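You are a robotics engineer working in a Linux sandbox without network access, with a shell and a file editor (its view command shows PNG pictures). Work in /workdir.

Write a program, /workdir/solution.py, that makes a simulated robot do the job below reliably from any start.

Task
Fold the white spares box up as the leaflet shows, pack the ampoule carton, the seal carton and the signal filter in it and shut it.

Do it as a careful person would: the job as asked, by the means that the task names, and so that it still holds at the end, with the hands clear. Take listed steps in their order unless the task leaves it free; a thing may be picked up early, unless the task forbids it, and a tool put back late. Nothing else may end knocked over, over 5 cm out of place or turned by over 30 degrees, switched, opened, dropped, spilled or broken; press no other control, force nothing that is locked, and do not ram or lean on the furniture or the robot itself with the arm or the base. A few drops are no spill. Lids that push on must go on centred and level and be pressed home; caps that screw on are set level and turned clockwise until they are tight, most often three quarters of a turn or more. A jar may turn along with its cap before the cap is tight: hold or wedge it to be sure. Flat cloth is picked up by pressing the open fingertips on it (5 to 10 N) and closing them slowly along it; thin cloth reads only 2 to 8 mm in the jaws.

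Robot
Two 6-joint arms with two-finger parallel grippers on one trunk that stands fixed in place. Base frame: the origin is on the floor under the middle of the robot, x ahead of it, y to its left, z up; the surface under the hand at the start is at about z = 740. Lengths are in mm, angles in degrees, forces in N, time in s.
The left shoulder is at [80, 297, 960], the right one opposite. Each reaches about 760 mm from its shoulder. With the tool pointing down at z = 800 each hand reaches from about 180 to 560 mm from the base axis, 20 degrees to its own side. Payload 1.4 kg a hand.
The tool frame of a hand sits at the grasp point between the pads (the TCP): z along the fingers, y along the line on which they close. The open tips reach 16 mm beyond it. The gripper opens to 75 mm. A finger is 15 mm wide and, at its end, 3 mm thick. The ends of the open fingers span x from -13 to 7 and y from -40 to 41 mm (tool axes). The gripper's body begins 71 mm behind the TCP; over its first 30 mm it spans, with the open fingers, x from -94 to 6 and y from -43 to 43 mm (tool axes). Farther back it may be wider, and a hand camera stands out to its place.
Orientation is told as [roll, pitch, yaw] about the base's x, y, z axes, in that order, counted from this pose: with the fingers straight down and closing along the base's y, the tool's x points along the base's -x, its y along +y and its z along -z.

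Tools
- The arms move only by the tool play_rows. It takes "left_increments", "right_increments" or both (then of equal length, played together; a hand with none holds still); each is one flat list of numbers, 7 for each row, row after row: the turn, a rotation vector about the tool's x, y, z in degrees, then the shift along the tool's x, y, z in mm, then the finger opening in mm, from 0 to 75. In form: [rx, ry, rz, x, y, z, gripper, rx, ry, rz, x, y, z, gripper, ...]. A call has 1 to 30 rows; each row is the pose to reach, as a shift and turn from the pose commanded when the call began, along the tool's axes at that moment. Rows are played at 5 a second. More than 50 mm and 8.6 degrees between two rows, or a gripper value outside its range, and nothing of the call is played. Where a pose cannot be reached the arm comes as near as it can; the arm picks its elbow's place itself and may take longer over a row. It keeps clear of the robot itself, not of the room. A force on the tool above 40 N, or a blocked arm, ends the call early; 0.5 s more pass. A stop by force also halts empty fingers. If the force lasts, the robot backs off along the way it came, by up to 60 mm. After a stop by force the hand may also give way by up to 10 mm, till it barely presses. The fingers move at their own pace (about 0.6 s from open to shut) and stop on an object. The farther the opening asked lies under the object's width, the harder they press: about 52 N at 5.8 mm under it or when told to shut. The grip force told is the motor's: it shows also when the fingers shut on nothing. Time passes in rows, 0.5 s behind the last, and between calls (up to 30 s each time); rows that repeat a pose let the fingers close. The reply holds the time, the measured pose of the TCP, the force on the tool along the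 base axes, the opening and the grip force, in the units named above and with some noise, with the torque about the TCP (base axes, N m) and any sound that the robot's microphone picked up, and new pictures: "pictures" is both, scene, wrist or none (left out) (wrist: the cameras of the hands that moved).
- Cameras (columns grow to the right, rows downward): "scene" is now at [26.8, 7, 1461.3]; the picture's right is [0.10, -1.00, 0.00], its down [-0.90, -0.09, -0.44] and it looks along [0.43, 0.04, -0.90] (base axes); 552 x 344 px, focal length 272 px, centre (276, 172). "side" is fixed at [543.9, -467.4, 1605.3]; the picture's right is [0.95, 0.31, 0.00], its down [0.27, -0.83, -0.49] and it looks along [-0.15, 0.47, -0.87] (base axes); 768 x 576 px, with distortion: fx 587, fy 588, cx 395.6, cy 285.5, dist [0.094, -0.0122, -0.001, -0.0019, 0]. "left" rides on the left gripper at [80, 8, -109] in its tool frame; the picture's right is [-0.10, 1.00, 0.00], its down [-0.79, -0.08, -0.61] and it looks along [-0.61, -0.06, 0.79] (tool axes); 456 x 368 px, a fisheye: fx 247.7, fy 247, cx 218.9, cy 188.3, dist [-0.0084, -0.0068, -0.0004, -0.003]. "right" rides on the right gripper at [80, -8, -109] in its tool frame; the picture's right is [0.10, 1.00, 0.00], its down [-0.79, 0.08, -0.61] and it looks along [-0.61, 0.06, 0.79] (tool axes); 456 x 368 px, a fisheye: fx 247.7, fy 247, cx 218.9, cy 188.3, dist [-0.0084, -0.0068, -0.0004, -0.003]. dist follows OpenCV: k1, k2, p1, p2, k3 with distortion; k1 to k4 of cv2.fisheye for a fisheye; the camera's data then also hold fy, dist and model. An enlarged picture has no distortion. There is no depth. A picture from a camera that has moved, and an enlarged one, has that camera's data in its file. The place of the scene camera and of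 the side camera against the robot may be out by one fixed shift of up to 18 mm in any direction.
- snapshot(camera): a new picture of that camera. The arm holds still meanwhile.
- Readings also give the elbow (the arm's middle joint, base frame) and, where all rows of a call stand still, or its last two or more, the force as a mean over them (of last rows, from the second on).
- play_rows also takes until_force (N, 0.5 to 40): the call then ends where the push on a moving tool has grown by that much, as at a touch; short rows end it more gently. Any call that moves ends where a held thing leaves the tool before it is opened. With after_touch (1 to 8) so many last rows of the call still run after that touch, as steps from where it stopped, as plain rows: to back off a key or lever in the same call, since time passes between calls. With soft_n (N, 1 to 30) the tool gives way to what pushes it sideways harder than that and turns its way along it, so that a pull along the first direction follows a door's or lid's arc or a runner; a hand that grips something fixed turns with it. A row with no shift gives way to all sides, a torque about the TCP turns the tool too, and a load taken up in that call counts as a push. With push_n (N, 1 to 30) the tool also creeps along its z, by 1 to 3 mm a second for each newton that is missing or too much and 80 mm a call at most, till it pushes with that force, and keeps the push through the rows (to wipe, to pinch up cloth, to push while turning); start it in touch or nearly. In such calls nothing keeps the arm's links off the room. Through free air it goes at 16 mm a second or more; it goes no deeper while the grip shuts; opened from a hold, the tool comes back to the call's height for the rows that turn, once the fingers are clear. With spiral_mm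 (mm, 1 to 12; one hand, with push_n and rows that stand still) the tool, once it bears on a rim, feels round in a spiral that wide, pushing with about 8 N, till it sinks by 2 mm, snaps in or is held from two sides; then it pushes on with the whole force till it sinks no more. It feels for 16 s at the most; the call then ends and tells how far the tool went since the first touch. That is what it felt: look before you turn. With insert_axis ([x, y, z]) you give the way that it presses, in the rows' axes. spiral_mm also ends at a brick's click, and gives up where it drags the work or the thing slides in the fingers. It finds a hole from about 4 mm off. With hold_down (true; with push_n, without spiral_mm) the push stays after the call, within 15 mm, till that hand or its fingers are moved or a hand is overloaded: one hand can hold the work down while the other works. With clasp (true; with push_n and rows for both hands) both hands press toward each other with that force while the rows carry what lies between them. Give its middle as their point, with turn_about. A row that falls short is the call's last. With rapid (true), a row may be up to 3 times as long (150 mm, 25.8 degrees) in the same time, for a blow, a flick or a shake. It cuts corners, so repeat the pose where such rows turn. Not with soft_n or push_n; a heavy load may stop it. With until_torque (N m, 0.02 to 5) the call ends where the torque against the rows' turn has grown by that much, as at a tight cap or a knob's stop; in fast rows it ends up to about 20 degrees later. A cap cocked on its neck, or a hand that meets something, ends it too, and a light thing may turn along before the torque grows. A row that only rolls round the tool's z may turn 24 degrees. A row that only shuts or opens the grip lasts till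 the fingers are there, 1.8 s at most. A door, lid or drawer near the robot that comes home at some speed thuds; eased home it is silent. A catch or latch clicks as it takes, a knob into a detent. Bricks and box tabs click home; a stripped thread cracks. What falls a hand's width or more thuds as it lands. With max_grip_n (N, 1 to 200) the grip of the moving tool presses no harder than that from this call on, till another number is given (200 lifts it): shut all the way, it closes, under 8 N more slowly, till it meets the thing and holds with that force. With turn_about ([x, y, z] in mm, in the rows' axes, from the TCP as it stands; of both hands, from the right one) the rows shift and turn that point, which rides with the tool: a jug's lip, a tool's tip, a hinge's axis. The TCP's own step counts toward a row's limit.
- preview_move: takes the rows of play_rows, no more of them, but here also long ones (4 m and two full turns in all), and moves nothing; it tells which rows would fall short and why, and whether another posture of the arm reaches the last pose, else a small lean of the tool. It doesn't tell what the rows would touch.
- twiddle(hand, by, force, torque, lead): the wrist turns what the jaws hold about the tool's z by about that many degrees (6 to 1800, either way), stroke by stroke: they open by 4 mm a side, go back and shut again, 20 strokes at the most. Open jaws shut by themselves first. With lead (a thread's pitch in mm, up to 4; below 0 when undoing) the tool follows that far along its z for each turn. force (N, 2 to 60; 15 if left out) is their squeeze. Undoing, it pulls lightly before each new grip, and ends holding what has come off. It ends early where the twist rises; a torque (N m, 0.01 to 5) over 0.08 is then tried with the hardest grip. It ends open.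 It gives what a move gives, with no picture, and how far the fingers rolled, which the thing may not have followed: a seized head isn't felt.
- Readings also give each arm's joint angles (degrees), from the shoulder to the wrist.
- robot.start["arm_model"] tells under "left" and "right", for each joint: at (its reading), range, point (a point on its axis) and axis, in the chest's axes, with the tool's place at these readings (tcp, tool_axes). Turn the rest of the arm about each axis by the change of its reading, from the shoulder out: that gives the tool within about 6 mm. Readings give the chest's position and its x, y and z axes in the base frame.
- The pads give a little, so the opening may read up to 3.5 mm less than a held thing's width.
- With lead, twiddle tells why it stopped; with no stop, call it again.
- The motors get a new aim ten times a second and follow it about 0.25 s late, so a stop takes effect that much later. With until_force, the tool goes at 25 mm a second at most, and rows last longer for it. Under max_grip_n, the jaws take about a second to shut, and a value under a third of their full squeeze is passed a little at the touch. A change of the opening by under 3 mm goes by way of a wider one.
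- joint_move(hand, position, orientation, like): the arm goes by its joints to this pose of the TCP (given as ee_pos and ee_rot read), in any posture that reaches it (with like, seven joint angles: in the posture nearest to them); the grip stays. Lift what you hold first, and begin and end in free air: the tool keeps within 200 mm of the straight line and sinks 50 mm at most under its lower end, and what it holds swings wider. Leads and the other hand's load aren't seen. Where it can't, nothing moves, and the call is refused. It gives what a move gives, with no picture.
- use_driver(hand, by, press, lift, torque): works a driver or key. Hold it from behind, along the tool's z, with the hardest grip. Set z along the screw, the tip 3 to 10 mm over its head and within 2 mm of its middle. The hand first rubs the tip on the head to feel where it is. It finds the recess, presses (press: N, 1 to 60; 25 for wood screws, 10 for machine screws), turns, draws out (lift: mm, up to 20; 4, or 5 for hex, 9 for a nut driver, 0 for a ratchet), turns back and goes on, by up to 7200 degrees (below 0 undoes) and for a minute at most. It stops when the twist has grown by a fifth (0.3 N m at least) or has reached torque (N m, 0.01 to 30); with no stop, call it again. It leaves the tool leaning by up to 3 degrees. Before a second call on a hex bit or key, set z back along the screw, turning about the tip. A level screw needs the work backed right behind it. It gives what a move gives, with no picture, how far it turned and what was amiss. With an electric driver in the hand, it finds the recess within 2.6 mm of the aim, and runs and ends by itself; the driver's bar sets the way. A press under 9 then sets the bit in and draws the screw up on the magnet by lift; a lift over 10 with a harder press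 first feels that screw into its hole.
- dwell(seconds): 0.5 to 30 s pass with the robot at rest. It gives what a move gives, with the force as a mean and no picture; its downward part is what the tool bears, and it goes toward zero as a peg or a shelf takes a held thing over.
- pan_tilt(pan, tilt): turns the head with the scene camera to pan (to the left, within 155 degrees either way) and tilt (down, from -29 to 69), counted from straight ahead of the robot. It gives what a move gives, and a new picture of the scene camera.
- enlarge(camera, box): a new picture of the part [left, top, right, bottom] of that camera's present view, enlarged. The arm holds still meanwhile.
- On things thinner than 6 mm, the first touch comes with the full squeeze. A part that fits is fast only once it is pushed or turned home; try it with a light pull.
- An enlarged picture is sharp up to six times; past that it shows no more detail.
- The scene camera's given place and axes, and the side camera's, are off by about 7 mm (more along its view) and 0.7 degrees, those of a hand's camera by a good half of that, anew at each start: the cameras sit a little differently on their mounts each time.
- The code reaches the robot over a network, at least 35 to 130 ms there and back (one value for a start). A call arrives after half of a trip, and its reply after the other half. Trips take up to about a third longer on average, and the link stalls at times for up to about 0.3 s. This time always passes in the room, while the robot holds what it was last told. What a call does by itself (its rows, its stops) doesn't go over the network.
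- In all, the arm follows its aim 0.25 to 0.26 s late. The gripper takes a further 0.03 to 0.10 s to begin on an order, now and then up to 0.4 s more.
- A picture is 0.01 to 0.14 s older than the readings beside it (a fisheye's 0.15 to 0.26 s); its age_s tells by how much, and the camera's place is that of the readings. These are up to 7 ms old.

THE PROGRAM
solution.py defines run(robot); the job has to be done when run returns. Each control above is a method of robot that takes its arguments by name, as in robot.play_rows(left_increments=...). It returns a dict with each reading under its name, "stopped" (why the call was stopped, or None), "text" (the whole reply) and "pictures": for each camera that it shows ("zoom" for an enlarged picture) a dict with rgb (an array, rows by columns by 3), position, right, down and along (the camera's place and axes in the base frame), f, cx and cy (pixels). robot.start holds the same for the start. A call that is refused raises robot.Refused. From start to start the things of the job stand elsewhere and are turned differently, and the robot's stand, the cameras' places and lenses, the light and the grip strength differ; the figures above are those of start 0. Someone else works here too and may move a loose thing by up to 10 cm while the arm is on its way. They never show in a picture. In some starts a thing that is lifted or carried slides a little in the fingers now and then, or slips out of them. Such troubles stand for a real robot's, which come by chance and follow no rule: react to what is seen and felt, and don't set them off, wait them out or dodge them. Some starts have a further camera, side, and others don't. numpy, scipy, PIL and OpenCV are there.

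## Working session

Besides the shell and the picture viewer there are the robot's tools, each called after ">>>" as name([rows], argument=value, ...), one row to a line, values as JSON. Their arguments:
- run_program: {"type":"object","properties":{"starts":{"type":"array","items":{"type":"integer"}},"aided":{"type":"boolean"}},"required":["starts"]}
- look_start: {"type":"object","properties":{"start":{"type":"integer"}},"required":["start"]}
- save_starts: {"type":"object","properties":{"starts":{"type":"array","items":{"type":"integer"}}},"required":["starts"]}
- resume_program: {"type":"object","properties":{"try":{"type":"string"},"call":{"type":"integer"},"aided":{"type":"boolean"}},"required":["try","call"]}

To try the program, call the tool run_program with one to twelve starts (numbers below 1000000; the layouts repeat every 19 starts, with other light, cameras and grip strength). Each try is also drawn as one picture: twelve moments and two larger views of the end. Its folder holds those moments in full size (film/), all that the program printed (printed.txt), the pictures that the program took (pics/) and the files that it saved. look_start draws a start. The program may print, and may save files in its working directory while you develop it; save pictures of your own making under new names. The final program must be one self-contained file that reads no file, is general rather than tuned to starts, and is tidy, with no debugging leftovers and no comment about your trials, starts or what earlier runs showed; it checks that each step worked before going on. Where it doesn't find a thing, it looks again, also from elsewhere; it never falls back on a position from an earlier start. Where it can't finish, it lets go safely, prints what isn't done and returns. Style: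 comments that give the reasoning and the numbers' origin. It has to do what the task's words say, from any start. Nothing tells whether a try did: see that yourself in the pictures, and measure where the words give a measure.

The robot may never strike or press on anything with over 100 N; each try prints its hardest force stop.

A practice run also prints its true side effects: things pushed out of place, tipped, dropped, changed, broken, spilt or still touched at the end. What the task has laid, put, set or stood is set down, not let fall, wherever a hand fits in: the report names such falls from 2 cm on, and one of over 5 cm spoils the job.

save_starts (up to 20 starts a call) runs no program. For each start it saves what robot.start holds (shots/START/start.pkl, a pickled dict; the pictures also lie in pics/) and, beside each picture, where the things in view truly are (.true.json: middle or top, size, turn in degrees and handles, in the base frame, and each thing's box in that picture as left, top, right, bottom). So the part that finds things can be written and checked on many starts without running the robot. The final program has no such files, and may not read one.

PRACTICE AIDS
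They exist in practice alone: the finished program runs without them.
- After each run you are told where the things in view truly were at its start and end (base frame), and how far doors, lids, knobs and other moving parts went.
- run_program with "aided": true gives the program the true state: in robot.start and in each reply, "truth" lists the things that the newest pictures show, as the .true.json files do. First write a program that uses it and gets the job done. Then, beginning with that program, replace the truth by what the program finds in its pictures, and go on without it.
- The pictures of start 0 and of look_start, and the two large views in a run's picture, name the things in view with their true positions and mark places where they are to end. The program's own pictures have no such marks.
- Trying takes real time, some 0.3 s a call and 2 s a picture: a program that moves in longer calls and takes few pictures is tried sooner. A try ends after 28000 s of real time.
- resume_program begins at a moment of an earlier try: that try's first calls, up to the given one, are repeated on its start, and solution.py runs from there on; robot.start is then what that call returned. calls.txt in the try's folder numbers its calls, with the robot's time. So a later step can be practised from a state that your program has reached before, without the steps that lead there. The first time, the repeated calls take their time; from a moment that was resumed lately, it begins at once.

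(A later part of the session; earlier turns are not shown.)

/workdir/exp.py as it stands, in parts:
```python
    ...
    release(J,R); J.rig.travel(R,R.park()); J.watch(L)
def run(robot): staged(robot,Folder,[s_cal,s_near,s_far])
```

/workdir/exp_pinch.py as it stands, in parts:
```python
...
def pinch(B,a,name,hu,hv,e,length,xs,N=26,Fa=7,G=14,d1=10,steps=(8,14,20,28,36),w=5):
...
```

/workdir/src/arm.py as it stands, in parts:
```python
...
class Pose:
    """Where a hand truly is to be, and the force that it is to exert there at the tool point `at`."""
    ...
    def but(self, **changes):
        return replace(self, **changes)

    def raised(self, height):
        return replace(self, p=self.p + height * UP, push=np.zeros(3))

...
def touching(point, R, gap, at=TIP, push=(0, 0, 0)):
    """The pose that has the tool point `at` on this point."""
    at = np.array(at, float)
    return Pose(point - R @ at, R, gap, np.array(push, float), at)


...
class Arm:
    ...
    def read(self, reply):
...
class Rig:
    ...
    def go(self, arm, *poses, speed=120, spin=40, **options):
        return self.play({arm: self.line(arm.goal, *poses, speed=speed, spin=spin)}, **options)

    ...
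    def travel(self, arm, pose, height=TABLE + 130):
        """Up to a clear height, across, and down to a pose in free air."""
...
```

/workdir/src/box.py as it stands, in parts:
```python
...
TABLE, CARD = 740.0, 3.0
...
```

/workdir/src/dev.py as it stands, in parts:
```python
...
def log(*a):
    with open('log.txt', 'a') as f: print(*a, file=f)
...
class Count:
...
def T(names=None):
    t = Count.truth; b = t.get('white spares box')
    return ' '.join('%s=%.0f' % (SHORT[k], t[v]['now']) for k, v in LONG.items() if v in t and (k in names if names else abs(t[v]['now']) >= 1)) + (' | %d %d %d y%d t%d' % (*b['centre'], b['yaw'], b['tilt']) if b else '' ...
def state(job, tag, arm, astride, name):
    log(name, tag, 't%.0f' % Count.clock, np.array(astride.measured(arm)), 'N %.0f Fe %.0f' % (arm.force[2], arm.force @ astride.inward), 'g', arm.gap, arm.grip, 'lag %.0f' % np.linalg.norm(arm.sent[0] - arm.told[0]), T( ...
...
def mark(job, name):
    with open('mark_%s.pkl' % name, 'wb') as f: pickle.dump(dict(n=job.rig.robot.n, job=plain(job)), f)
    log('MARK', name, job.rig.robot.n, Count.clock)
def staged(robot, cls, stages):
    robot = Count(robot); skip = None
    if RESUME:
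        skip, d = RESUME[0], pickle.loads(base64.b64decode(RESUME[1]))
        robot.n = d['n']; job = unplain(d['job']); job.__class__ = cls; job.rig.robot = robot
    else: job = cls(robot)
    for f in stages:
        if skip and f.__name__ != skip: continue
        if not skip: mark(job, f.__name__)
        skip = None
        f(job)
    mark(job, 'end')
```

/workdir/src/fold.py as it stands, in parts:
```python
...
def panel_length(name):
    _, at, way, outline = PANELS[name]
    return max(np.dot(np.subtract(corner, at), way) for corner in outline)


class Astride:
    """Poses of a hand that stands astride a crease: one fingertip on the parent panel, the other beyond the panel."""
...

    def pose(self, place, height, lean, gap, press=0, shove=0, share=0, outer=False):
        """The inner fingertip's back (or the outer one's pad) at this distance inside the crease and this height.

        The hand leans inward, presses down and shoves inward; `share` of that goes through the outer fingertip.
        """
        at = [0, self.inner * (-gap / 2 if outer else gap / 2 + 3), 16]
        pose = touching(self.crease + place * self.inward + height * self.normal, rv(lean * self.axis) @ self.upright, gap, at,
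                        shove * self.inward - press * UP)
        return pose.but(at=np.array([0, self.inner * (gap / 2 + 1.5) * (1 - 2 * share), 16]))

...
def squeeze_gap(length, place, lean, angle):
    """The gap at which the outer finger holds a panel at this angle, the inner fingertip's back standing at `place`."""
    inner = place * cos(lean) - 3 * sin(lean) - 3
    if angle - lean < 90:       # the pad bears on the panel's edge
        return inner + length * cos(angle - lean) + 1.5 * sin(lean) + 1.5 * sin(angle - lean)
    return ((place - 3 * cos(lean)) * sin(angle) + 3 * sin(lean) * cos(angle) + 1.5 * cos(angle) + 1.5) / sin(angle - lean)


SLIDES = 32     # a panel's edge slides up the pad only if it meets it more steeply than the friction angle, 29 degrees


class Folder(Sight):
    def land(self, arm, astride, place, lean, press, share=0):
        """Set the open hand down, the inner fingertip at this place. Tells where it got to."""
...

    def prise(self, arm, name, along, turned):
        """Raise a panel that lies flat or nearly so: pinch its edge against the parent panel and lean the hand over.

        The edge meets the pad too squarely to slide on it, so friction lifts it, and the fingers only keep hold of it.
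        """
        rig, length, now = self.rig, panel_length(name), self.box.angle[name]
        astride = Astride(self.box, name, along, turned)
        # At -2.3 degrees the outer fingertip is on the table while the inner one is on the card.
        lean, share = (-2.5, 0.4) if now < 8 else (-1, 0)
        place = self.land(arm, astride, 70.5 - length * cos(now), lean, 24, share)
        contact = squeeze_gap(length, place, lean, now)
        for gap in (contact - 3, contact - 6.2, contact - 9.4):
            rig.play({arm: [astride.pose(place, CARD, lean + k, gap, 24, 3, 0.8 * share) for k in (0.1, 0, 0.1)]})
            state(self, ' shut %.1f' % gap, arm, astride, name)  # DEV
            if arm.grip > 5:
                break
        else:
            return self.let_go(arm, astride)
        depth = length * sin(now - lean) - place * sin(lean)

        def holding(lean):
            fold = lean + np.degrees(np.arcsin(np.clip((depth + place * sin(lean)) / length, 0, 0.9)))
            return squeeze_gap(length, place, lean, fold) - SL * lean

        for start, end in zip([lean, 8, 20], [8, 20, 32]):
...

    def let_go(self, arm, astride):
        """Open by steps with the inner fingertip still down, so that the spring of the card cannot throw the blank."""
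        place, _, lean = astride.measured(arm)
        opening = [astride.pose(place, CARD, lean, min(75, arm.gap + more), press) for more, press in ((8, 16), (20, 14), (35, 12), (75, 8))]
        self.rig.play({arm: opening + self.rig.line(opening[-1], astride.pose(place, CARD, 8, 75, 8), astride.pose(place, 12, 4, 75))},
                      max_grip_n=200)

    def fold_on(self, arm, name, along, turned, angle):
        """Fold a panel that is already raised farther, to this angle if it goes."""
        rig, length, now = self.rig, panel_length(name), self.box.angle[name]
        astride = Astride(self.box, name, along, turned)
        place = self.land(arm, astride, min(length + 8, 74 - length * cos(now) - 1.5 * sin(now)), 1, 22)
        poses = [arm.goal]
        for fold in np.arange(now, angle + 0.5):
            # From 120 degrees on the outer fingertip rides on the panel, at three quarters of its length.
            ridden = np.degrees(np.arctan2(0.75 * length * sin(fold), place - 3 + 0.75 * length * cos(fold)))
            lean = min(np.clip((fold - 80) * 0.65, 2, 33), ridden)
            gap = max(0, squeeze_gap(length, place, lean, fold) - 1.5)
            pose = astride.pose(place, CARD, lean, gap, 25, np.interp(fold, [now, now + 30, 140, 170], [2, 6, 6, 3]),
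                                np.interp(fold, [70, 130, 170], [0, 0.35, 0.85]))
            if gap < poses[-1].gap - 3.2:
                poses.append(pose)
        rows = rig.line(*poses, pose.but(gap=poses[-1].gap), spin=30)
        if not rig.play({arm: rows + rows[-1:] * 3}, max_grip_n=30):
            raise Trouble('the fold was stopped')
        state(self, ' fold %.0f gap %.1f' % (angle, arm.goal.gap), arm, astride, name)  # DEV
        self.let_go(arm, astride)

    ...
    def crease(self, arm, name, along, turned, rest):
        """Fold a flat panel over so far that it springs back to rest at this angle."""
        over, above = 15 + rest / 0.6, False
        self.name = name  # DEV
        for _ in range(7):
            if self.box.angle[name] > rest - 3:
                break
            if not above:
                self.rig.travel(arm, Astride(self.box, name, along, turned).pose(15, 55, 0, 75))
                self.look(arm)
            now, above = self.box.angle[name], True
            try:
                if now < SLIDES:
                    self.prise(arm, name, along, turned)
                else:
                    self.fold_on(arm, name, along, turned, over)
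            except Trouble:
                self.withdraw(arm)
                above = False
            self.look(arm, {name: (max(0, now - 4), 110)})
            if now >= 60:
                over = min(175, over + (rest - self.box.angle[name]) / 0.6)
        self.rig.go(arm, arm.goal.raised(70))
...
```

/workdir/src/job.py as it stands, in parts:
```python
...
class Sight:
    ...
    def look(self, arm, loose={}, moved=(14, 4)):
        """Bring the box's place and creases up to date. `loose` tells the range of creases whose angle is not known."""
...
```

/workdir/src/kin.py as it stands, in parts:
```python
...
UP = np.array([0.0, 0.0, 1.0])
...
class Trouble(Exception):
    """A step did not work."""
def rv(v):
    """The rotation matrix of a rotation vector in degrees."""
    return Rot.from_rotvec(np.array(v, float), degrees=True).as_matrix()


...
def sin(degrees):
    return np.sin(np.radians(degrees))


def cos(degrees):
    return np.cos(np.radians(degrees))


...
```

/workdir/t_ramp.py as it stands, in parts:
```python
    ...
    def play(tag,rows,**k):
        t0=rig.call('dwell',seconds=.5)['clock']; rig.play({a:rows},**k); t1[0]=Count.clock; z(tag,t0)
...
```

View /workdir/start0/pics/000_scene.png

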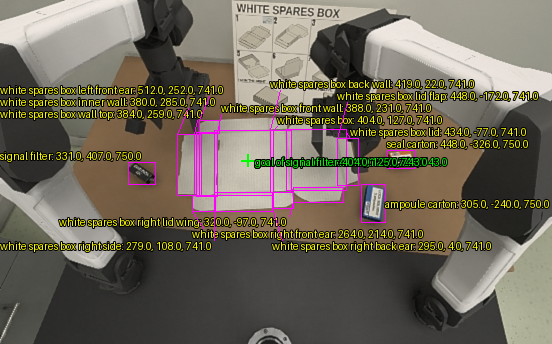

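```bash
cd /workdir && ls runs | tail -12; cat runs/036_start16/log.txt | cut -c1-170 | head -70; echo ------; cat runs/034_*/log.txt | cut -c1-150 | head -40; cat t_ramp.py
```

```text
027_start16
028_start16
029_start16
030_start12
030_start16
030_start6
031_start16
032_start16
033_start16
034_start16
035_start16
036_start16
  look1 205/222 305/330 159/187 [354.7 -78.9  -0.4] y-0.4 s-=84   TRUE s-=85 fe-=-9 be-=-10 | 349 -75 742 y0 t0
  look2 203/212 309/332 373/490 [356.6 -78.7   0.3] y-0.5 s-=83   TRUE s-=85 | 349 -75 742 y0 t0
side+ land 22.5 t269 [21.6  6.5 -2. ] N 25 Fe 1 g 74.4 0.1 lag 84 s+=0 | 349 -75
side+  shut 63.6 t270 [23.   5.7 -2.4] N 25 Fe -2 g 66.2 14.3 lag 89 s+=1 | 352 -75
side+  roll 62.7 t272 [19.7  5.6  8.3] N 27 Fe -7 g 65.2 14.7 lag 100 s+=15 | 352 -75
    > play_rows stopped in row 5 (right hand): the force on the tool passed its limit at 40 N (the readings are from after the stop); the commanded pose is now the measur
  look3 244/252 318/345 418/535 [359.3 -79.3   0. ] y-0.4 s-=83 s+=5   TRUE s-=85 s+=6 | 351 -76 741 y0 t0
  look4 206/215 308/334 387/496 [359.4 -79.8   0.3] y-0.4 s-=83 s+=5   TRUE s-=85 s+=6 | 351 -76 741 y0 t0
side+ land 22.7 t288 [24.9  6.7 -3. ] N 27 Fe 9 g 74.0 0.1 lag 85 s+=6 | 351 -76
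side+  shut 66.7 t289 [21.4  5.2 -1.8] N 25 Fe -7 g 66.6 0.1 lag 89 s+=6 | 353 -76
side+  shut 63.5 t290 [21.9  5.3 -1.8] N 25 Fe -6 g 65.5 10.4 lag 90 s+=6 | 353 -76
side+  roll 61.5 t292 [21.3  5.3  7.9] N 25 Fe -7 g 64.6 15.2 lag 101 s+=19 | 353 -76
side+  roll 59.3 t294 [19.1  6.1 20. ] N 25 Fe -8 g 59.5 0.1 lag 120 s+=32 | 351 -75
side+  roll 53.6 t296 [19.9  4.8 31.6] N 26 Fe -3 g 51.6 0.1 lag 133 s+=10 | 351 -75
  look5 152/163 303/328 384/490 [358.4 -79.3  -0.1] y-0.3 s-=83 s+=9   TRUE s-=85 s+=10 fe-=-10 | 351 -75 741 y0 t0
side+ land 23.1 t303 [25.   6.4 -1.7] N 27 Fe 0 g 75.2 0.1 lag 76 s+=10 | 351 -75
side+  shut 66.6 t304 [23.7  5.7 -0.8] N 26 Fe -8 g 67.4 2.0 lag 81 s+=12 | 351 -75
side+  shut 63.4 t305 [25.1  5.6 -0.6] N 25 Fe -5 g 66.3 16.9 lag 82 s+=12 | 351 -75
side+  roll 62.4 t308 [24.4  5.9  7.6] N 26 Fe -6 g 64.9 14.5 lag 100 s+=24 | 351 -75
side+  roll 59.1 t310 [23.4  5.5 19.7] N 26 Fe -4 g 58.0 0.1 lag 118 s+=11 | 349 -74
side+  roll 51.3 t312 [22.5  5.4 32.4] N 25 Fe -3 g 50.0 0.0 lag 133 s+=11 | 349 -74
  look6 148/160 294/319 384/493 [356.1 -78.2  -0. ] y-0.5 s-=83 s+=9   TRUE s-=84 s+=11 fe-=-10 | 349 -74 741 y0 t0
side+ land 23.2 t320 [23.9  6.2 -1. ] N 26 Fe -2 g 74.7 0.1 lag 75 s+=11 | 349 -74
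side+  shut 65.4 t321 [27.3  5.6 -1.5] N 26 Fe -1 g 67.1 10.8 lag 81 s+=12 | 349 -74
side+  roll 63.1 t323 [24.   5.9  8. ] N 26 Fe -7 g 66.1 11.6 lag 99 s+=25 | 349 -74
side+  roll 60.3 t325 [23.7  5.9 20. ] N 26 Fe -5 g 60.6 0.1 lag 117 s+=40 | 347 -74
side+  roll 53.8 t327 [23.1  5.4 32.2] N 26 Fe -3 g 53.2 0.2 lag 132 s+=16 | 348 -73
  look7 143/154 287/310 394/494 [354.6 -77.7  -0.1] y-0.6 s-=83 s+=13   TRUE s-=84 s+=16 fe-=-10 | 348 -73 741 y0 t0
side+ land 23.8 t334 [26.2  6.1 -1.8] N 26 Fe -1 g 75.0 0.1 lag 73 s+=16 | 348 -73
side+  shut 67.1 t336 [26.9  5.5 -1.1] N 26 Fe -5 g 67.5 2.5 lag 79 s+=18 | 347 -73
side+  shut 63.9 t337 [25.6  5.4 -0.9] N 25 Fe -4 g 65.1 9.7 lag 81 s+=18 | 347 -73
side+  roll 60.8 t339 [23.8  6.   7.9] N 25 Fe -7 g 63.7 13.4 lag 99 s+=31 | 347 -73
side+  roll 57.5 t340 [22.2  6.1 20.1] N 25 Fe -6 g 58.4 7.5 lag 118 s+=48 | 347 -73
side+  roll 51.4 t343 [18.4  5.8 33.3] N 21 Fe -4 g 50.1 0.0 lag 135 s+=20 | 342 -71
  look8 149/160 297/322 392/500 [349.1 -75.4  -0.3] y-1.1 s-=83 s+=18   TRUE s-=84 s+=20 fe-=-10 | 342 -71 741 y-1 t0
side+ land 24.8 t350 [27.9  6.4 -1.2] N 26 Fe 2 g 74.3 0.1 lag 73 s+=20 | 342 -71
side+  shut 67.9 t352 [28.3  5.6 -1.4] N 25 Fe -4 g 67.6 0.1 lag 78 s+=21 | 342 -71
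side+  shut 64.7 t353 [27.9  5.7 -0.9] N 26 Fe -4 g 66.6 14.0 lag 79 s+=22 | 342 -71
side+  roll 61.8 t355 [25.   5.7  8.3] N 26 Fe -4 g 62.5 6.3 lag 98 s+=28 | 340 -71
side+  roll 55.5 t358 [22.1  6.  20.6] N 26 Fe -5 g 54.7 0.0 lag 117 s+=22 | 339 -70
side+  roll 46.9 t359 [20.9  6.7 32.9] N 26 Fe -3 g 45.7 0.0 lag 131 s+=22 | 339 -70
  look9 148/159 289/315 394/504 [345.5 -73.9  -0.1] y-1.6 s-=83 s+=20   TRUE s-=84 s+=22 fe-=-10 | 339 -70 741 y-1 t0
side+ land 25.5 t367 [25.6  6.1 -1.2] N 24 Fe -2 g 74.9 0.0 lag 71 s+=22 | 339 -70
side+  shut 64.8 t368 [27.2  5.4 -1.3] N 25 Fe -4 g 66.6 8.5 lag 77 s+=24 | 339 -70
side+  roll 61.7 t370 [24.8  5.7  7.7] N 26 Fe -6 g 63.8 12.0 lag 96 s+=32 | 338 -69
side+  roll 56.6 t372 [23.3  5.6 20. ] N 25 Fe -4 g 57.8 5.5 lag 115 s+=49 | 337 -69
side+  roll 49.6 t374 [18.2  6.1 33.2] N 22 Fe -4 g 47.9 0.1 lag 131 s+=23 | 333 -67
  look10 158/171 298/324 396/505 [339.8 -71.7  -0.3] y-2.3 s-=83 s+=21   TRUE s+=23 | 333 -67 741 y-2 t0
MARK end 285 380.6
------
    > play_rows stopped in row 3 (right hand): the held thing left the tool; the commanded pose is now the measured one
shut dt 1.90 47.4 4.3 [329.0, -437.0, 750.0]
lift dt 1.20 47.1 6.1 [328.0, -436.0, 762.0]
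still dt 2.20 47.1 6.0 [328.0, -436.0, 762.0]
ramp dt 2.30 46.1 33.6 [328.0, -436.0, 763.0]
    > play_rows stopped in row 3 (right hand): the held thing left the tool; the commanded pose is now the measured one
shut dt 2.00 47.2 7.4 [330.0, -437.0, 750.0]
lift dt 1.20 47.2 6.7 [327.0, -436.0, 761.0]
jump+ramp dt 2.90 45.7 44.7 [328.0, -436.0, 762.0]
    > play_rows stopped in row 3 (right hand): the held thing left the tool; the commanded pose is now the measured one
shut dt 2.10 47.2 7.3 [330.0, -437.0, 750.0]
lift dt 1.20 47.2 7.6 [328.0, -436.0, 760.0]
one dt 2.40 46.9 14.9 [328.0, -436.0, 761.0]
air still dt 2.20 60.0 0.1 [330.0, -437.0, 750.0]
air ramp dt 2.90 56.1 0.1 [330.0, -437.0, 750.0]
air one dt 1.30 53.5 0.3 [330.0, -437.0, 750.0]
air same dt 0.80 53.5 0.1 [330.0, -437.0, 750.0]
MARK end 143 191.1
def s_near(J):
    a=J.rig.arms[1]; rig=J.rig
    P=Pose(np.array([337.,-440,TABLE+19]),rv([0,0,73])@DOWN,75)
    def z(tag,t0):
        r=rig.call('snapshot',camera='right'); log(tag,'dt %.2f'%(t1[0]-t0),a.gap,a.grip,Count.truth.get('ampoule carton',{}).get('centre'))
    t1=[0]
    def play(tag,rows,**k):
        t0=rig.call('dwell',seconds=.5)['clock']; rig.play({a:rows},**k); t1[0]=Count.clock; z(tag,t0)
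    def pick():
        rig.travel(a,P.raised(40),height=0); rig.go(a,P); play('shut',[P.but(gap=46.5)]*3); play('lift',[P.but(gap=46.5).raised(h) for h in (5,10,15)])
    pick(); Q=a.goal
    play('still',[Q.raised(.1*k) for k in range(8)])
    play('ramp',[Q.raised(.1*k).but(gap=46.5-.6*(k+1)) for k in range(8)])
    rig.go(a,P.but(gap=a.goal.gap)); rig.go(a,P); pick()
    play('jump+ramp',[Q.raised(.1*k).but(gap=43.3-.4*k) for k in range(8)])
    rig.go(a,P.but(gap=a.goal.gap)); rig.go(a,P); pick()
    play('one',[Q.raised(.1*k).but(gap=45.5) for k in range(8)])
    rig.go(a,P.but(gap=a.goal.gap)); rig.go(a,P); rig.go(a,P.raised(60))
    Q=a.goal.but(gap=60); rig.go(a,Q)
    play('air still',[Q.raised(.1*k) for k in range(8)])
    play('air ramp',[Q.raised(.1*k).but(gap=60-.6*(k+1)) for k in range(8)])
    play('air one',[Q.raised(.3).but(gap=54)])
    play('air same',[Q.raised(.6).but(gap=54)])
def run(robot): staged(robot,Folder,[s_near])
```

```bash
cd /workdir
python3 - <<'E'
s=open('src/fold.py').read()
s=s.replace("share=0, outer=False):\n        \"\"\"The inner","share=0, outer=False, twist=0):\n        \"\"\"The inner")
s=s.replace("pose = touching(self.crease + place * self.inward + height * self.normal, rv(lean * self.axis) @ self.upright, gap, at,\n                        shove * self.inward - press * UP)",
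"R = rv(twist * self.normal) @ rv(lean * self.axis) @ self.upright\n        pose = touching(self.crease + place * self.inward + height * self.normal, R, gap, at, shove * self.inward - press * UP)")
open('src/fold.py','w').write(s)
E
cat > t_wig.py <<'E'
def wig(J,arm,name,along,turned,G,amp,first=True,N=26):
    rig,L=J.rig,panel_length(name); J.name=name
    rig.travel(arm,Astride(J.box,name,along,turned).pose(15,55,0,75)); J.look(arm)
    now=J.box.angle[name]; A=Astride(J.box,name,along,turned)
    lean,share=(-2.5,.4) if now<4 else (-1,0)
    place=J.land(arm,A,70.5-L*cos(now),lean,N,share); contact=squeeze_gap(L,place,lean,now)
    if now<4:
        for gap in (contact-3,contact-6.2,contact-9.4):
            rig.play({arm:[A.pose(place,CARD,lean+k,gap,N,3,.8*share) for k in (.1,0,.1)]}); state(J,' shut %.1f'%gap,arm,A,name)
            if arm.grip>5: break
        g0=arm.gap-2.2
        rig.play({arm:[A.pose(place,CARD,l,g0-0.003*max(l,0)**2,N,5) for l in np.linspace(lean,20,13)[1:]]}); state(J,' roll',arm,A,name)
        contact=g0+2.2
        rig.play({arm:[A.pose(place,CARD,l,contact+4,N,0) for l in (20,14,8,2,-1,-1)]}); state(J,' back',arm,A,name)
    lean=-1
    rig.play({arm:[A.pose(place,CARD,lean+k,contact-4,N,3) for k in (.1,0,.1)]},max_grip_n=G); state(J,' shut',arm,A,name)
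    for i in range(6):
        g=arm.gap
        rows=[A.pose(place,CARD,lean,g,N,3,twist=t*amp).but(gap=max(contact-18,g-7)) for t in (.5,1,.5,0,-.5,-1,-.5,0)]
        if not rig.play({arm:rows}): break
        state(J,' wig',arm,A,name); 
        if arm.gap<contact-14: break
    log(T())
    J.let_go(arm,A); J.look(arm,{name:(0,110)})
def s_near(J):
    R=J.rig.arms[1]
    wig(J,R,'side-',-35,-1,13,12)
    wig(J,R,'side-',-35,-1,13,12)
def run(robot): staged(robot,Folder,[s_near])
E
./mk t_wig.py 32:s_near
```

```text
try runs/032_start16 call 83
```

>>> resume_program(try="runs/032_start16", call=83, aided=true)

```text
start 16: the program ran to its end; ended at 180 s after 38 calls; force stops 1, the hardest at 40 N; side effects: none; picture: runs/037_start16/film.png
truly, at the start (base frame, mm): white spares box middle [379.0, -60.0, 741.0], turned -2.0 degrees; ampoule carton middle [331.0, -437.0, 750.0], turned -107.0 degrees; white spares box inside top [379.0, -58.0, 743.0], turned -2.0 degrees; seal carton middle [614.0, -366.0, 750.0], turned -179.0 degrees; signal filter middle [469.0, 313.0, 750.0], turned 12.0 degrees; white spares box inner wall middle [374.0, -219.0, 741.0], turned to -0.0 degrees (shut 90.0, open 0.0); white spares box wall top middle [374.0, -193.0, 741.0], turned to -0.0 degrees (shut 90.0, open 0.0); white spares box lid flap middle [389.0, 243.0, 741.0], turned to 0.0 degrees (shut 90.0, open 0.0); white spares box left front ear middle [250.0, -163.0, 741.0], turned to -0.0 degrees (shut 90.0, open 0.0); white spares box front wall middle [375.0, -165.0, 741.0], turned to -0.0 degrees (shut 90.0, open 0.0); white spares box left side middle [253.0, -55.0, 741.0], turned to 0.0 degrees (shut 90.0, open 0.0); white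 spares box right front ear middle [501.0, -171.0, 741.0], turned to -0.0 degrees (shut 90.0, open 0.0); white spares box lid middle [386.0, 147.0, 741.0], turned to 0.0 degrees (shut 90.0, open 0.0); white spares box left lid wing middle [271.0, 154.0, 741.0], turned to 0.0 degrees (shut 90.0, open 0.0); white spares box right side middle [505.0, -64.0, 741.0], turned to 0.0 degrees (shut 90.0, open 0.0); white spares box right lid wing middle [502.0, 146.0, 741.0], turned to 0.0 degrees (shut 90.0, open 0.0)
truly, at the end (base frame, mm): white spares box middle [389.0, -65.0, 741.0], turned -4.0 degrees; ampoule carton middle [331.0, -437.0, 750.0], turned -107.0 degrees; white spares box inside top [389.0, -63.0, 743.0], turned -4.0 degrees; seal carton middle [614.0, -366.0, 750.0], turned -179.0 degrees; signal filter middle [469.0, 313.0, 750.0], turned 12.0 degrees; white spares box left side middle [264.0, -56.0, 744.0], turned to 6.4 degrees (shut 90.0, open 0.0); white spares box left front ear middle [256.0, -163.0, 744.0], turned to 0.0 degrees (shut 90.0, open 0.0); white spares box left back ear middle [272.0, 49.0, 744.0], turned to 0.1 degrees (shut 90.0, open 0.0); white spares box front wall middle [382.0, -170.0, 742.0], turned to 0.0 degrees (shut 90.0, open 0.0); white spares box wall top middle [380.0, -198.0, 742.0], turned to -0.0 degrees (shut 90.0, open 0.0); white spares box inner wall middle [378.0, -224.0, 742.0], turned to -0.0 degrees (shut 90.0, open 0.0); white spares box back wall middle [397.0, 41.0, 742.0], turned to 0.0 degrees (shut 90.0, open 0.0); white spares box lid flap middle [411.0, 237.0, 741.0], turned to 0.0 degrees (shut 90.0, open 0.0); white spares box left lid wing middle [289.0, 152.0, 742.0], turned to 0.1 degrees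 (shut 90.0, open 0.0); white spares box lid middle [404.0, 141.0, 742.0], turned to -0.1 degrees (shut 90.0, open 0.0); white spares box right side middle [514.0, -74.0, 742.0], turned to 0.2 degrees (shut 90.0, open 0.0)
truly, parts that move: white spares box inner wall turns from 90 (shut) to 0 (open) degrees: -0 at the start, -0 to -0 on the way, -0 at the end; white spares box wall top turns from 90 (shut) to 0 (open) degrees: -0 at the start, -0 to -0 on the way, -0 at the end; white spares box lid flap turns from 90 (shut) to 0 (open) degrees: 0 at the start, 0 to 0 on the way, 0 at the end; white spares box left front ear turns from 90 (shut) to 0 (open) degrees: -0 at the start, -0 to 0.1 on the way, 0 at the end; white spares box front wall turns from 90 (shut) to 0 (open) degrees: -0 at the start, -0 to 0.1 on the way, 0 at the end; white spares box left side turns from 90 (shut) to 0 (open) degrees: 0 at the start, 0 to 16.7 on the way, 6.4 at the end; white spares box right front ear turns from 90 (shut) to 0 (open) degrees: -0 at the start, -0 to 0.2 on the way, 0.2 at the end; white spares box lid turns from 90 (shut) to 0 (open) degrees: 0 at the start, -0.2 to 0 on the way, -0.1 at the end
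```

```bash
cd /workdir && ./lg | cut -c1-170
```

```text
  look1 222/225 404/410 238/238 [385.3 -62.9  -0.3] y-2.1    TRUE  | 379 -60 741 y-2 t0
side- land 22.5 t136 [20.5  4.8 -1.8] N 29 Fe -2 g 75.0 0.0 lag 47 s-=0 | 379 -60
side-  shut 62.5 t138 [17.5  5.  -1.9] N 27 Fe -5 g 64.9 11.9 lag 38 s-=0 | 376 -59
side-  roll t141 [15.9  5.4 20.7] N 26 Fe -6 g 60.6 0.0 lag 64 s-=5 | 376 -59
side-  back t143 [17.6  5.3 -0.1] N 28 Fe 1 g 68.5 0.1 lag 55 s-=5 | 376 -59
side-  shut t144 [18.7  5.5 -0.4] N 29 Fe -3 g 64.9 14.2 lag 43 s-=5 | 376 -59
    > play_rows stopped in row 5 (right hand): the force on the tool passed its limit at 40 N (the readings are from after the stop); the commanded pose is now the measur
s-=7 | 378 -59 742 y-2 t0
  look2 160/166 295/297 245/245 [384.9 -61.6   0. ] y-1.7 s-=4   TRUE s-=7 | 379 -59 741 y-2 t0
  look3 209/212 388/393 234/234 [384.8 -62.9  -0.3] y-1.7 s-=5   TRUE s-=7 | 379 -59 741 y-2 t0
side- land 22.7 t159 [20.2  4.4 -0.7] N 29 Fe 1 g 74.4 0.3 lag 57 s-=7 | 379 -59
side-  shut t160 [20.9  5.3 -1.4] N 27 Fe -3 g 63.9 12.3 lag 43 s-=7 | 379 -59
side-  wig t163 [21.1  5.  -1.5] N 25 Fe -0 g 62.4 13.3 lag 44 s-=9 | 381 -61
side-  wig t166 [21.2  5.4 -1.5] N 26 Fe -1 g 60.9 14.3 lag 44 s-=10 | 382 -62
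side-  wig t168 [20.3  5.4 -1.6] N 26 Fe -2 g 58.8 14.8 lag 44 s-=12 | 383 -62
side-  wig t171 [20.3  5.3 -1.6] N 24 Fe -3 g 57.0 15.2 lag 45 s-=14 | 386 -64
side-  wig t174 [20.6  5.1 -1.3] N 26 Fe -1 g 54.9 14.1 lag 44 s-=16 | 388 -65
side-  wig t176 [20.5  5.1 -1.6] N 26 Fe -2 g 53.2 13.5 lag 44 s-=17 | 389 -65
s-=17 | 389 -65 741 y-4 t0
  look4 151/157 308/323 237/238 [395.4 -67.7  -0.1] y-4.1 s-=5   TRUE s-=6 | 389 -65 741 y-4 t0
MARK end 121 179.4
```

```bash
cd /workdir && python3 - <<'E'
s=open('t_wig.py').read()
s=s.replace("""    wig(J,R,'side-',-35,-1,13,12)
    wig(J,R,'side-',-35,-1,13,12)
""","""    wig(J,R,'side+',50,1,14,14,N=24)
""")
s=s.replace("max(contact-18,g-7)","max(contact-30,g-9)").replace("contact-14","contact-26")
open('t_wig.py','w').write(s)
E
./mk t_wig.py 36:end:s_near
```

```text
try runs/036_start16 call 285
```

>>> resume_program(try="runs/036_start16", call=285, aided=true)

```text
start 16: the program ran to its end; ended at 400 s after 16 calls; force stops 1, the hardest at 40 N; side effects: none; picture: runs/038_start16/film.png
truly, at the start (base frame, mm): white spares box middle [379.0, -60.0, 741.0], turned -2.0 degrees; ampoule carton middle [331.0, -437.0, 750.0], turned -107.0 degrees; white spares box inside top [379.0, -58.0, 743.0], turned -2.0 degrees; seal carton middle [614.0, -366.0, 750.0], turned -179.0 degrees; signal filter middle [469.0, 313.0, 750.0], turned 12.0 degrees; white spares box inner wall middle [374.0, -219.0, 741.0], turned to -0.0 degrees (shut 90.0, open 0.0); white spares box wall top middle [374.0, -193.0, 741.0], turned to -0.0 degrees (shut 90.0, open 0.0); white spares box lid flap middle [389.0, 243.0, 741.0], turned to 0.0 degrees (shut 90.0, open 0.0); white spares box left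 front ear middle [250.0, -163.0, 741.0], turned to -0.0 degrees (shut 90.0, open 0.0); white spares box front wall middle [375.0, -165.0, 741.0], turned to -0.0 degrees (shut 90.0, open 0.0); white spares box left side middle [253.0, -55.0, 741.0], turned to 0.0 degrees (shut 90.0, open 0.0); white spares box right front ear middle [501.0, -171.0, 741.0], turned to -0.0 degrees (shut 90.0, open 0.0); white spares box lid middle [386.0, 147.0, 741.0], turned to 0.0 degrees (shut 90.0, open 0.0); white spares box left lid wing middle [271.0, 154.0, 741.0], turned to 0.0 degrees (shut 90.0, open 0.0); white spares box right side middle [505.0, -64.0, 741.0], turned to 0.0 degrees (shut 90.0, open 0.0); white spares box right lid wing middle [502.0, 146.0, 741.0], turned to 0.0 degrees (shut 90.0, open 0.0)
truly, at the end (base frame, mm): white spares box middle [321.0, -76.0, 741.0], turned 4.0 degrees; ampoule carton middle [331.0, -437.0, 750.0], turned -107.0 degrees; white spares box inside top [320.0, -75.0, 743.0], turned 4.0 degrees; seal carton middle [614.0, -366.0, 750.0], turned -179.0 degrees; signal filter middle [469.0, 313.0, 750.0], turned 12.0 degrees; white spares box right front ear middle [450.0, -175.0, 753.0], turned to 0.3 degrees (shut 90.0, open 0.0); white spares box right side middle [443.0, -68.0, 752.0], turned to 26.9 degrees (shut 90.0, open 0.0); white spares box front wall middle [328.0, -182.0, 742.0], turned to 0.3 degrees (shut 90.0, open 0.0); white spares box wall top middle [330.0, -209.0, 742.0], turned to 0.0 degrees (shut 90.0, open 0.0); white spares box inner wall middle [331.0, -236.0, 742.0], turned to 0.0 degrees (shut 90.0, open 0.0); white spares box right back ear middle [436.0, 37.0, 752.0], turned to 0.2 degrees (shut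 90.0, open 0.0); white spares box lid flap middle [300.0, 225.0, 741.0], turned to 0.0 degrees (shut 90.0, open 0.0); white spares box back wall middle [313.0, 29.0, 742.0], turned to 0.0 degrees (shut 90.0, open 0.0); leaflet middle [634.0, -47.0, 873.0], turned -88.0 degrees; white spares box left side middle [217.0, -83.0, 766.0], turned to 84.0 degrees (shut 90.0, open 0.0); white spares box left front ear middle [219.0, -191.0, 765.0], turned to -9.5 degrees (shut 90.0, open 0.0)
truly, parts that move: white spares box inner wall turns from 90 (shut) to 0 (open) degrees: -0 at the start, -0 to -0 on the way, 0 at the end; white spares box wall top turns from 90 (shut) to 0 (open) degrees: -0 at the start, -0 to -0 on the way, 0 at the end; white spares box lid flap turns from 90 (shut) to 0 (open) degrees: 0 at the start, 0 to 0 on the way, 0 at the end; white spares box left front ear turns from 90 (shut) to 0 (open) degrees: -0 at the start, -9.5 to -0 on the way, -9.5 at the end; white spares box front wall turns from 90 (shut) to 0 (open) degrees: -0 at the start, -0 to 1 on the way, 0.3 at the end; white spares box left side turns from 90 (shut) to 0 (open) degrees: 0 at the start, 0 to 89.9 on the way, 84 at the end; white spares box right front ear turns from 90 (shut) to 0 (open) degrees: -0 at the start, -0 to 0.4 on the way, 0.3 at the end; white spares box lid turns from 90 (shut) to 0 (open) degrees: 0 at the start, 0 to 0 on the way, 0 at the end
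```

```bash
cd /workdir && ./lg | cut -c1-170
```

```text
  look1 186/198 325/354 402/513 [340.5 -71.    0.1] y-2.3 s-=83 s+=21   TRUE s+=23 | 333 -67 741 y-2 t0
side+ land 25.6 t387 [28.1  6.  -1.3] N 26 Fe 2 g 75.1 0.2 lag 71 s+=23 | 333 -67
side+  shut t389 [26.   6.  -0.8] N 25 Fe -4 g 67.5 0.1 lag 77 s+=23 | 333 -67
side+  wig t392 [26.4  5.6 -1.8] N 24 Fe -3 g 59.3 1.0 lag 74 s+=27 | 325 -73
side+  wig t394 [28.9  5.3 -2. ] N 26 Fe -3 g 50.6 2.0 lag 73 s+=45 | 323 -75
side+  wig t396 [29.5  5.2 -2.6] N 24 Fe -3 g 42.3 2.3 lag 73 s+=57 | 321 -76
s-=84 s+=57 fe-=-10 | 321 -76 741 y4 t0
  look2 146/158 283/313 370/476 [327.2 -80.5  -0.3] y3.8 s-=82 s+=18?   TRUE s-=84 s+=27 fe-=-10 | 321 -76 741 y4 t0
MARK end 301 399.2
```

```bash
cd /workdir
python3 - <<'E'
s=open('src/fold.py').read()
a=s.index("    def prise(self"); b=s.index("    def let_go(")
s=s[:a]+'''    def pinch(self, arm, astride, name, squeeze):
        """Land astride a low panel and close on its edge, by steps so that the jaws do not strike it."""
        length, now = panel_length(name), self.box.angle[name]
        # At -2.3 degrees the outer fingertip is on the table while the inner one is on the card.
        lean, share = (-2.5, 0.4) if now < 5 else (-1, 0)
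        place = self.land(arm, astride, (66 if now < 3 else 70.5) - length * cos(now), lean, 25, share)
        for gap in squeeze_gap(length, place, lean, now) + 0.2 - 3.2 * np.arange(1, 5):
            self.rig.play({arm: [astride.pose(place, CARD, lean + k, gap, 25, 3, 0.8 * share) for k in (0.1, 0, 0.1)]}, max_grip_n=squeeze)
            state(self, ' shut %.1f' % gap, arm, astride, name)  # DEV
            if arm.grip > 5:
                return place, lean
        raise Trouble('the jaws found no edge')

    def prise(self, arm, astride, name):
        """Raise a panel that lies flat or nearly so: pinch its edge against the parent panel and lean the hand over.

        The edge meets the pad too squarely to slide on it, so friction lifts it, and the fingers only keep hold of it.
        """
        length, now = panel_length(name), self.box.angle[name]
        place, first = self.pinch(arm, astride, name, 15)
        depth = length * sin(now - first) - place * sin(first)
        leans = np.linspace(first, 29, 23)
        gaps = np.array([squeeze_gap(length, place, lean, lean + np.degrees(np.arcsin((depth + place * sin(lean)) / length))) for lean in leans])
        # The jaws keep ahead of the edge, the less so the more the press itself, acting askew, closes them.
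        gaps = np.minimum.accumulate(np.minimum(arm.gap + gaps - gaps[0] - np.interp(leans, [0, 12, 30], [2.8, 2.2, 1.0]), arm.goal.gap))
        if not self.rig.play({arm: [astride.pose(place, CARD, lean, gap, 25 - lean / 12, 5) for lean, gap in zip(leans[1:], gaps[1:])]}):
            raise Trouble('the pinch was stopped')
        state(self, ' roll %.1f' % arm.goal.gap, arm, astride, name)  # DEV

    def coax(self, arm, astride, name):
        """Raise a panel that stands a little: pinch it and twist the hand to and fro about the inner fingertip.

        While the pad slides along the edge, friction no longer keeps the edge from climbing it.
        """
        length, now = panel_length(name), self.box.angle[name]
        place, lean = self.pinch(arm, astride, name, 12)
        upright = arm.gap - length * (cos(now) - cos(85))
        for _ in range(8):
            gap = max(upright - 3, arm.gap - (7 if arm.grip > 5 else 10))
            rows = [astride.pose(place, CARD, lean, arm.gap, 25, 3, twist=13 * t).but(gap=gap) for t in (0.5, 1, 0.5, 0, -0.5, -1, -0.5, 0)]
            if not self.rig.play({arm: rows}):
                raise Trouble('the pinch was stopped')
            state(self, ' twist %.1f' % gap, arm, astride, name)  # DEV
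            if arm.gap < upright:
                break

'''+s[b:]
s=s.replace('''    def fold_on(self, arm, name, along, turned, angle):''','''    def fold_on(self, arm, astride, name, angle):''')
s=s.replace('''        astride = Astride(self.box, name, along, turned)
        place = self.land(arm, astride, min(length + 8''','''        place = self.land(arm, astride, min(length + 8''')
s=s.replace('''arm, astride, name)  # DEV
        self.let_go(arm, astride)

    def withdraw''','''arm, astride, name)  # DEV

    def withdraw''')
a=s.index("        over, above = 15")
s=s[:a]+'''        over, above, stalled = 15 + rest / 0.6, False, False
        self.name = name  # DEV
        for _ in range(10):
            if self.box.angle[name] > rest - 3:
                break
            if not above:
                self.rig.travel(arm, Astride(self.box, name, along, turned).pose(15, 55, 0, 75))
                self.look(arm)
            now, above, astride = self.box.angle[name], True, Astride(self.box, name, along, turned)
            try:
                if now < 13 or stalled:
                    self.prise(arm, astride, name)
                elif now < 36:
                    self.coax(arm, astride, name)
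                else:
                    self.fold_on(arm, astride, name, over)
                self.let_go(arm, astride)
            except Trouble:
                self.withdraw(arm)
                above = False
            self.look(arm, {name: (max(0, now - 6), 110)})
            stalled = not stalled and 13 <= now < 25 and self.box.angle[name] < now + 3
            if now >= 60:
                over = min(175, over + (rest - self.box.angle[name]) / 0.6)
        self.rig.go(arm, arm.goal.raised(70))
'''
s=s.replace('''

SLIDES = 32     # a panel's edge slides up the pad only if it meets it more steeply than the friction angle, 29 degrees
''','')
open('src/fold.py','w').write(s)
s=open('exp.py').read()
s=s.replace("[s_cal,s_near,s_far]","[s_cal,s_near,s_far,s_ears]")
open('exp.py','w').write(s)
s=open('src/dev.py').read()
s=s.replace("job.rig.robot = robot\n","""job.rig.robot = robot
        if abs(robot.start['clock'] - d.get('t', robot.start['clock'])) > 1.5:
            for a in job.rig.arms: a.read(robot.start); a.sent, a.in_step, a.goal = a.told, False, Pose(a.p, a.R, a.gap)
""").replace("dict(n=job.rig.robot.n, job","dict(n=job.rig.robot.n, t=Count.clock, job")
open('src/dev.py','w').write(s)
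E
grep -n "^class Folder" -B4 src/fold.py; ./mk 32:s_near
```

```text
40-        return inner + length * cos(angle - lean) + 1.5 * sin(lean) + 1.5 * sin(angle - lean)
41-    return ((place - 3 * cos(lean)) * sin(angle) + 3 * sin(lean) * cos(angle) + 1.5 * cos(angle) + 1.5) / sin(angle - lean)
42-
43-
44:class Folder(Sight):
try runs/032_start16 call 83
```

>>> resume_program(try="runs/032_start16", call=83, aided=true)

```text
start 16: the program crashed; ended at 321 s after 133 calls; force stops 1, the hardest at 40 N; side effects: none; picture: runs/039_start16/film.png
truly, at the start (base frame, mm): white spares box middle [379.0, -60.0, 741.0], turned -2.0 degrees; ampoule carton middle [331.0, -437.0, 750.0], turned -107.0 degrees; white spares box inside top [379.0, -58.0, 743.0], turned -2.0 degrees; seal carton middle [614.0, -366.0, 750.0], turned -179.0 degrees; signal filter middle [469.0, 313.0, 750.0], turned 12.0 degrees; white spares box inner wall middle [374.0, -219.0, 741.0], turned to -0.0 degrees (shut 90.0, open 0.0); white spares box wall top middle [374.0, -193.0, 741.0], turned to -0.0 degrees (shut 90.0, open 0.0); white spares box lid flap middle [389.0, 243.0, 741.0], turned to 0.0 degrees (shut 90.0, open 0.0); white spares box left front ear middle [250.0, -163.0, 741.0], turned to -0.0 degrees (shut 90.0, open 0.0); white spares box front wall middle [375.0, -165.0, 741.0], turned to -0.0 degrees (shut 90.0, open 0.0); white spares box left side middle [253.0, -55.0, 741.0], turned to 0.0 degrees (shut 90.0, open 0.0); white spares box right front ear middle [501.0, -171.0, 741.0], turned to -0.0 degrees (shut 90.0, open 0.0); white spares box lid middle [386.0, 147.0, 741.0], turned to 0.0 degrees (shut 90.0, open 0.0); white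 spares box left lid wing middle [271.0, 154.0, 741.0], turned to 0.0 degrees (shut 90.0, open 0.0); white spares box right side middle [505.0, -64.0, 741.0], turned to 0.0 degrees (shut 90.0, open 0.0); white spares box right lid wing middle [502.0, 146.0, 741.0], turned to 0.0 degrees (shut 90.0, open 0.0)
truly, at the end (base frame, mm): white spares box middle [303.0, -85.0, 741.0], turned 1.0 degrees; ampoule carton middle [331.0, -437.0, 750.0], turned -107.0 degrees; white spares box inside top [303.0, -83.0, 743.0], turned 1.0 degrees; seal carton middle [614.0, -366.0, 750.0], turned -179.0 degrees; signal filter middle [469.0, 313.0, 750.0], turned 12.0 degrees; white spares box right front ear middle [412.0, -190.0, 765.0], turned to -0.6 degrees (shut 90.0, open 0.0); white spares box back wall middle [301.0, 21.0, 742.0], turned to 0.0 degrees (shut 90.0, open 0.0); white spares box right back ear middle [408.0, 22.0, 765.0], turned to -0.5 degrees (shut 90.0, open 0.0); white spares box right side middle [409.0, -83.0, 765.0], turned to 78.8 degrees (shut 90.0, open 0.0); white spares box front wall middle [306.0, -191.0, 742.0], turned to 0.0 degrees (shut 90.0, open 0.0); white spares box wall top middle [306.0, -218.0, 742.0], turned to -0.0 degrees (shut 90.0, open 0.0); white spares box left back ear middle [192.0, 17.0, 765.0], turned to -11.6 degrees (shut 90.0, open 0.0); white spares box inner wall middle [307.0, -245.0, 742.0], turned to -0.0 degrees (shut 90.0, open 0.0); white spares box lid middle [299.0, 121.0, 742.0], turned to -0.0 degrees (shut 90.0, open 0.0); white spares box left side middle [199.0, -87.0, 766.0], turned to 84.1 degrees (shut 90.0, open 0.0); white spares box right lid wing middle [414.0, 127.0, 742.0], turned to 0.1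 degrees (shut 90.0, open 0.0)
truly, parts that move: white spares box inner wall turns from 90 (shut) to 0 (open) degrees: -0 at the start, -0 to -0 on the way, -0 at the end; white spares box wall top turns from 90 (shut) to 0 (open) degrees: -0 at the start, -0 to -0 on the way, -0 at the end; white spares box lid flap turns from 90 (shut) to 0 (open) degrees: 0 at the start, 0 to 0 on the way, 0 at the end; white spares box left front ear turns from 90 (shut) to 0 (open) degrees: -0 at the start, -30.3 to 0.3 on the way, -11.3 at the end; white spares box front wall turns from 90 (shut) to 0 (open) degrees: -0 at the start, -0 to 0.2 on the way, 0 at the end; white spares box left side turns from 90 (shut) to 0 (open) degrees: 0 at the start, 0 to 149.3 on the way, 84.1 at the end; white spares box right front ear turns from 90 (shut) to 0 (open) degrees: -0 at the start, -16.4 to 0.6 on the way, -0.6 at the end; white spares box lid turns from 90 (shut) to 0 (open) degrees: 0 at the start, -0.1 to 0 on the way, -0 at the end
Traceback (most recent call last):
  File "solution.py", line 1087, in run
    def run(robot): staged(robot,Folder,[s_cal,s_near,s_far,s_ears])
                    ~~~~~~^^^^^^^^^^^^^^^^^^^^^^^^^^^^^^^^^^^^^^^^^^
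  File "solution.py", line 1050, in staged
    f(job)
    ~^^^^^
  File "solution.py", line 1081, in s_ears
    press(J,L,0,105,B.R@rv([-15,0,0])@rv([0,0,-90])@DOWN,75)
    ~~~~~^^^^^^^^^^^^^^^^^^^^^^^^^^^^^^^^^^^^^^^^^^^^^^^^^^^
  File "solution.py", line 1066, in press
    P=touching(J.box(u,v,CARD),R,gap); J.rig.travel(a,P.raised(15)); J.rig.must(a,P,P.but(push=-N*UP),speed=60)
                                                                     ~~~~~~~~~~^^^^^^^^^^^^^^^^^^^^^^^^^^^^^^^^
  File "solution.py", line 621, in must
    raise Trouble('the %s hand was stopped on its way' % arm.name)
<run_path>.Trouble: the left hand was stopped on its way
```

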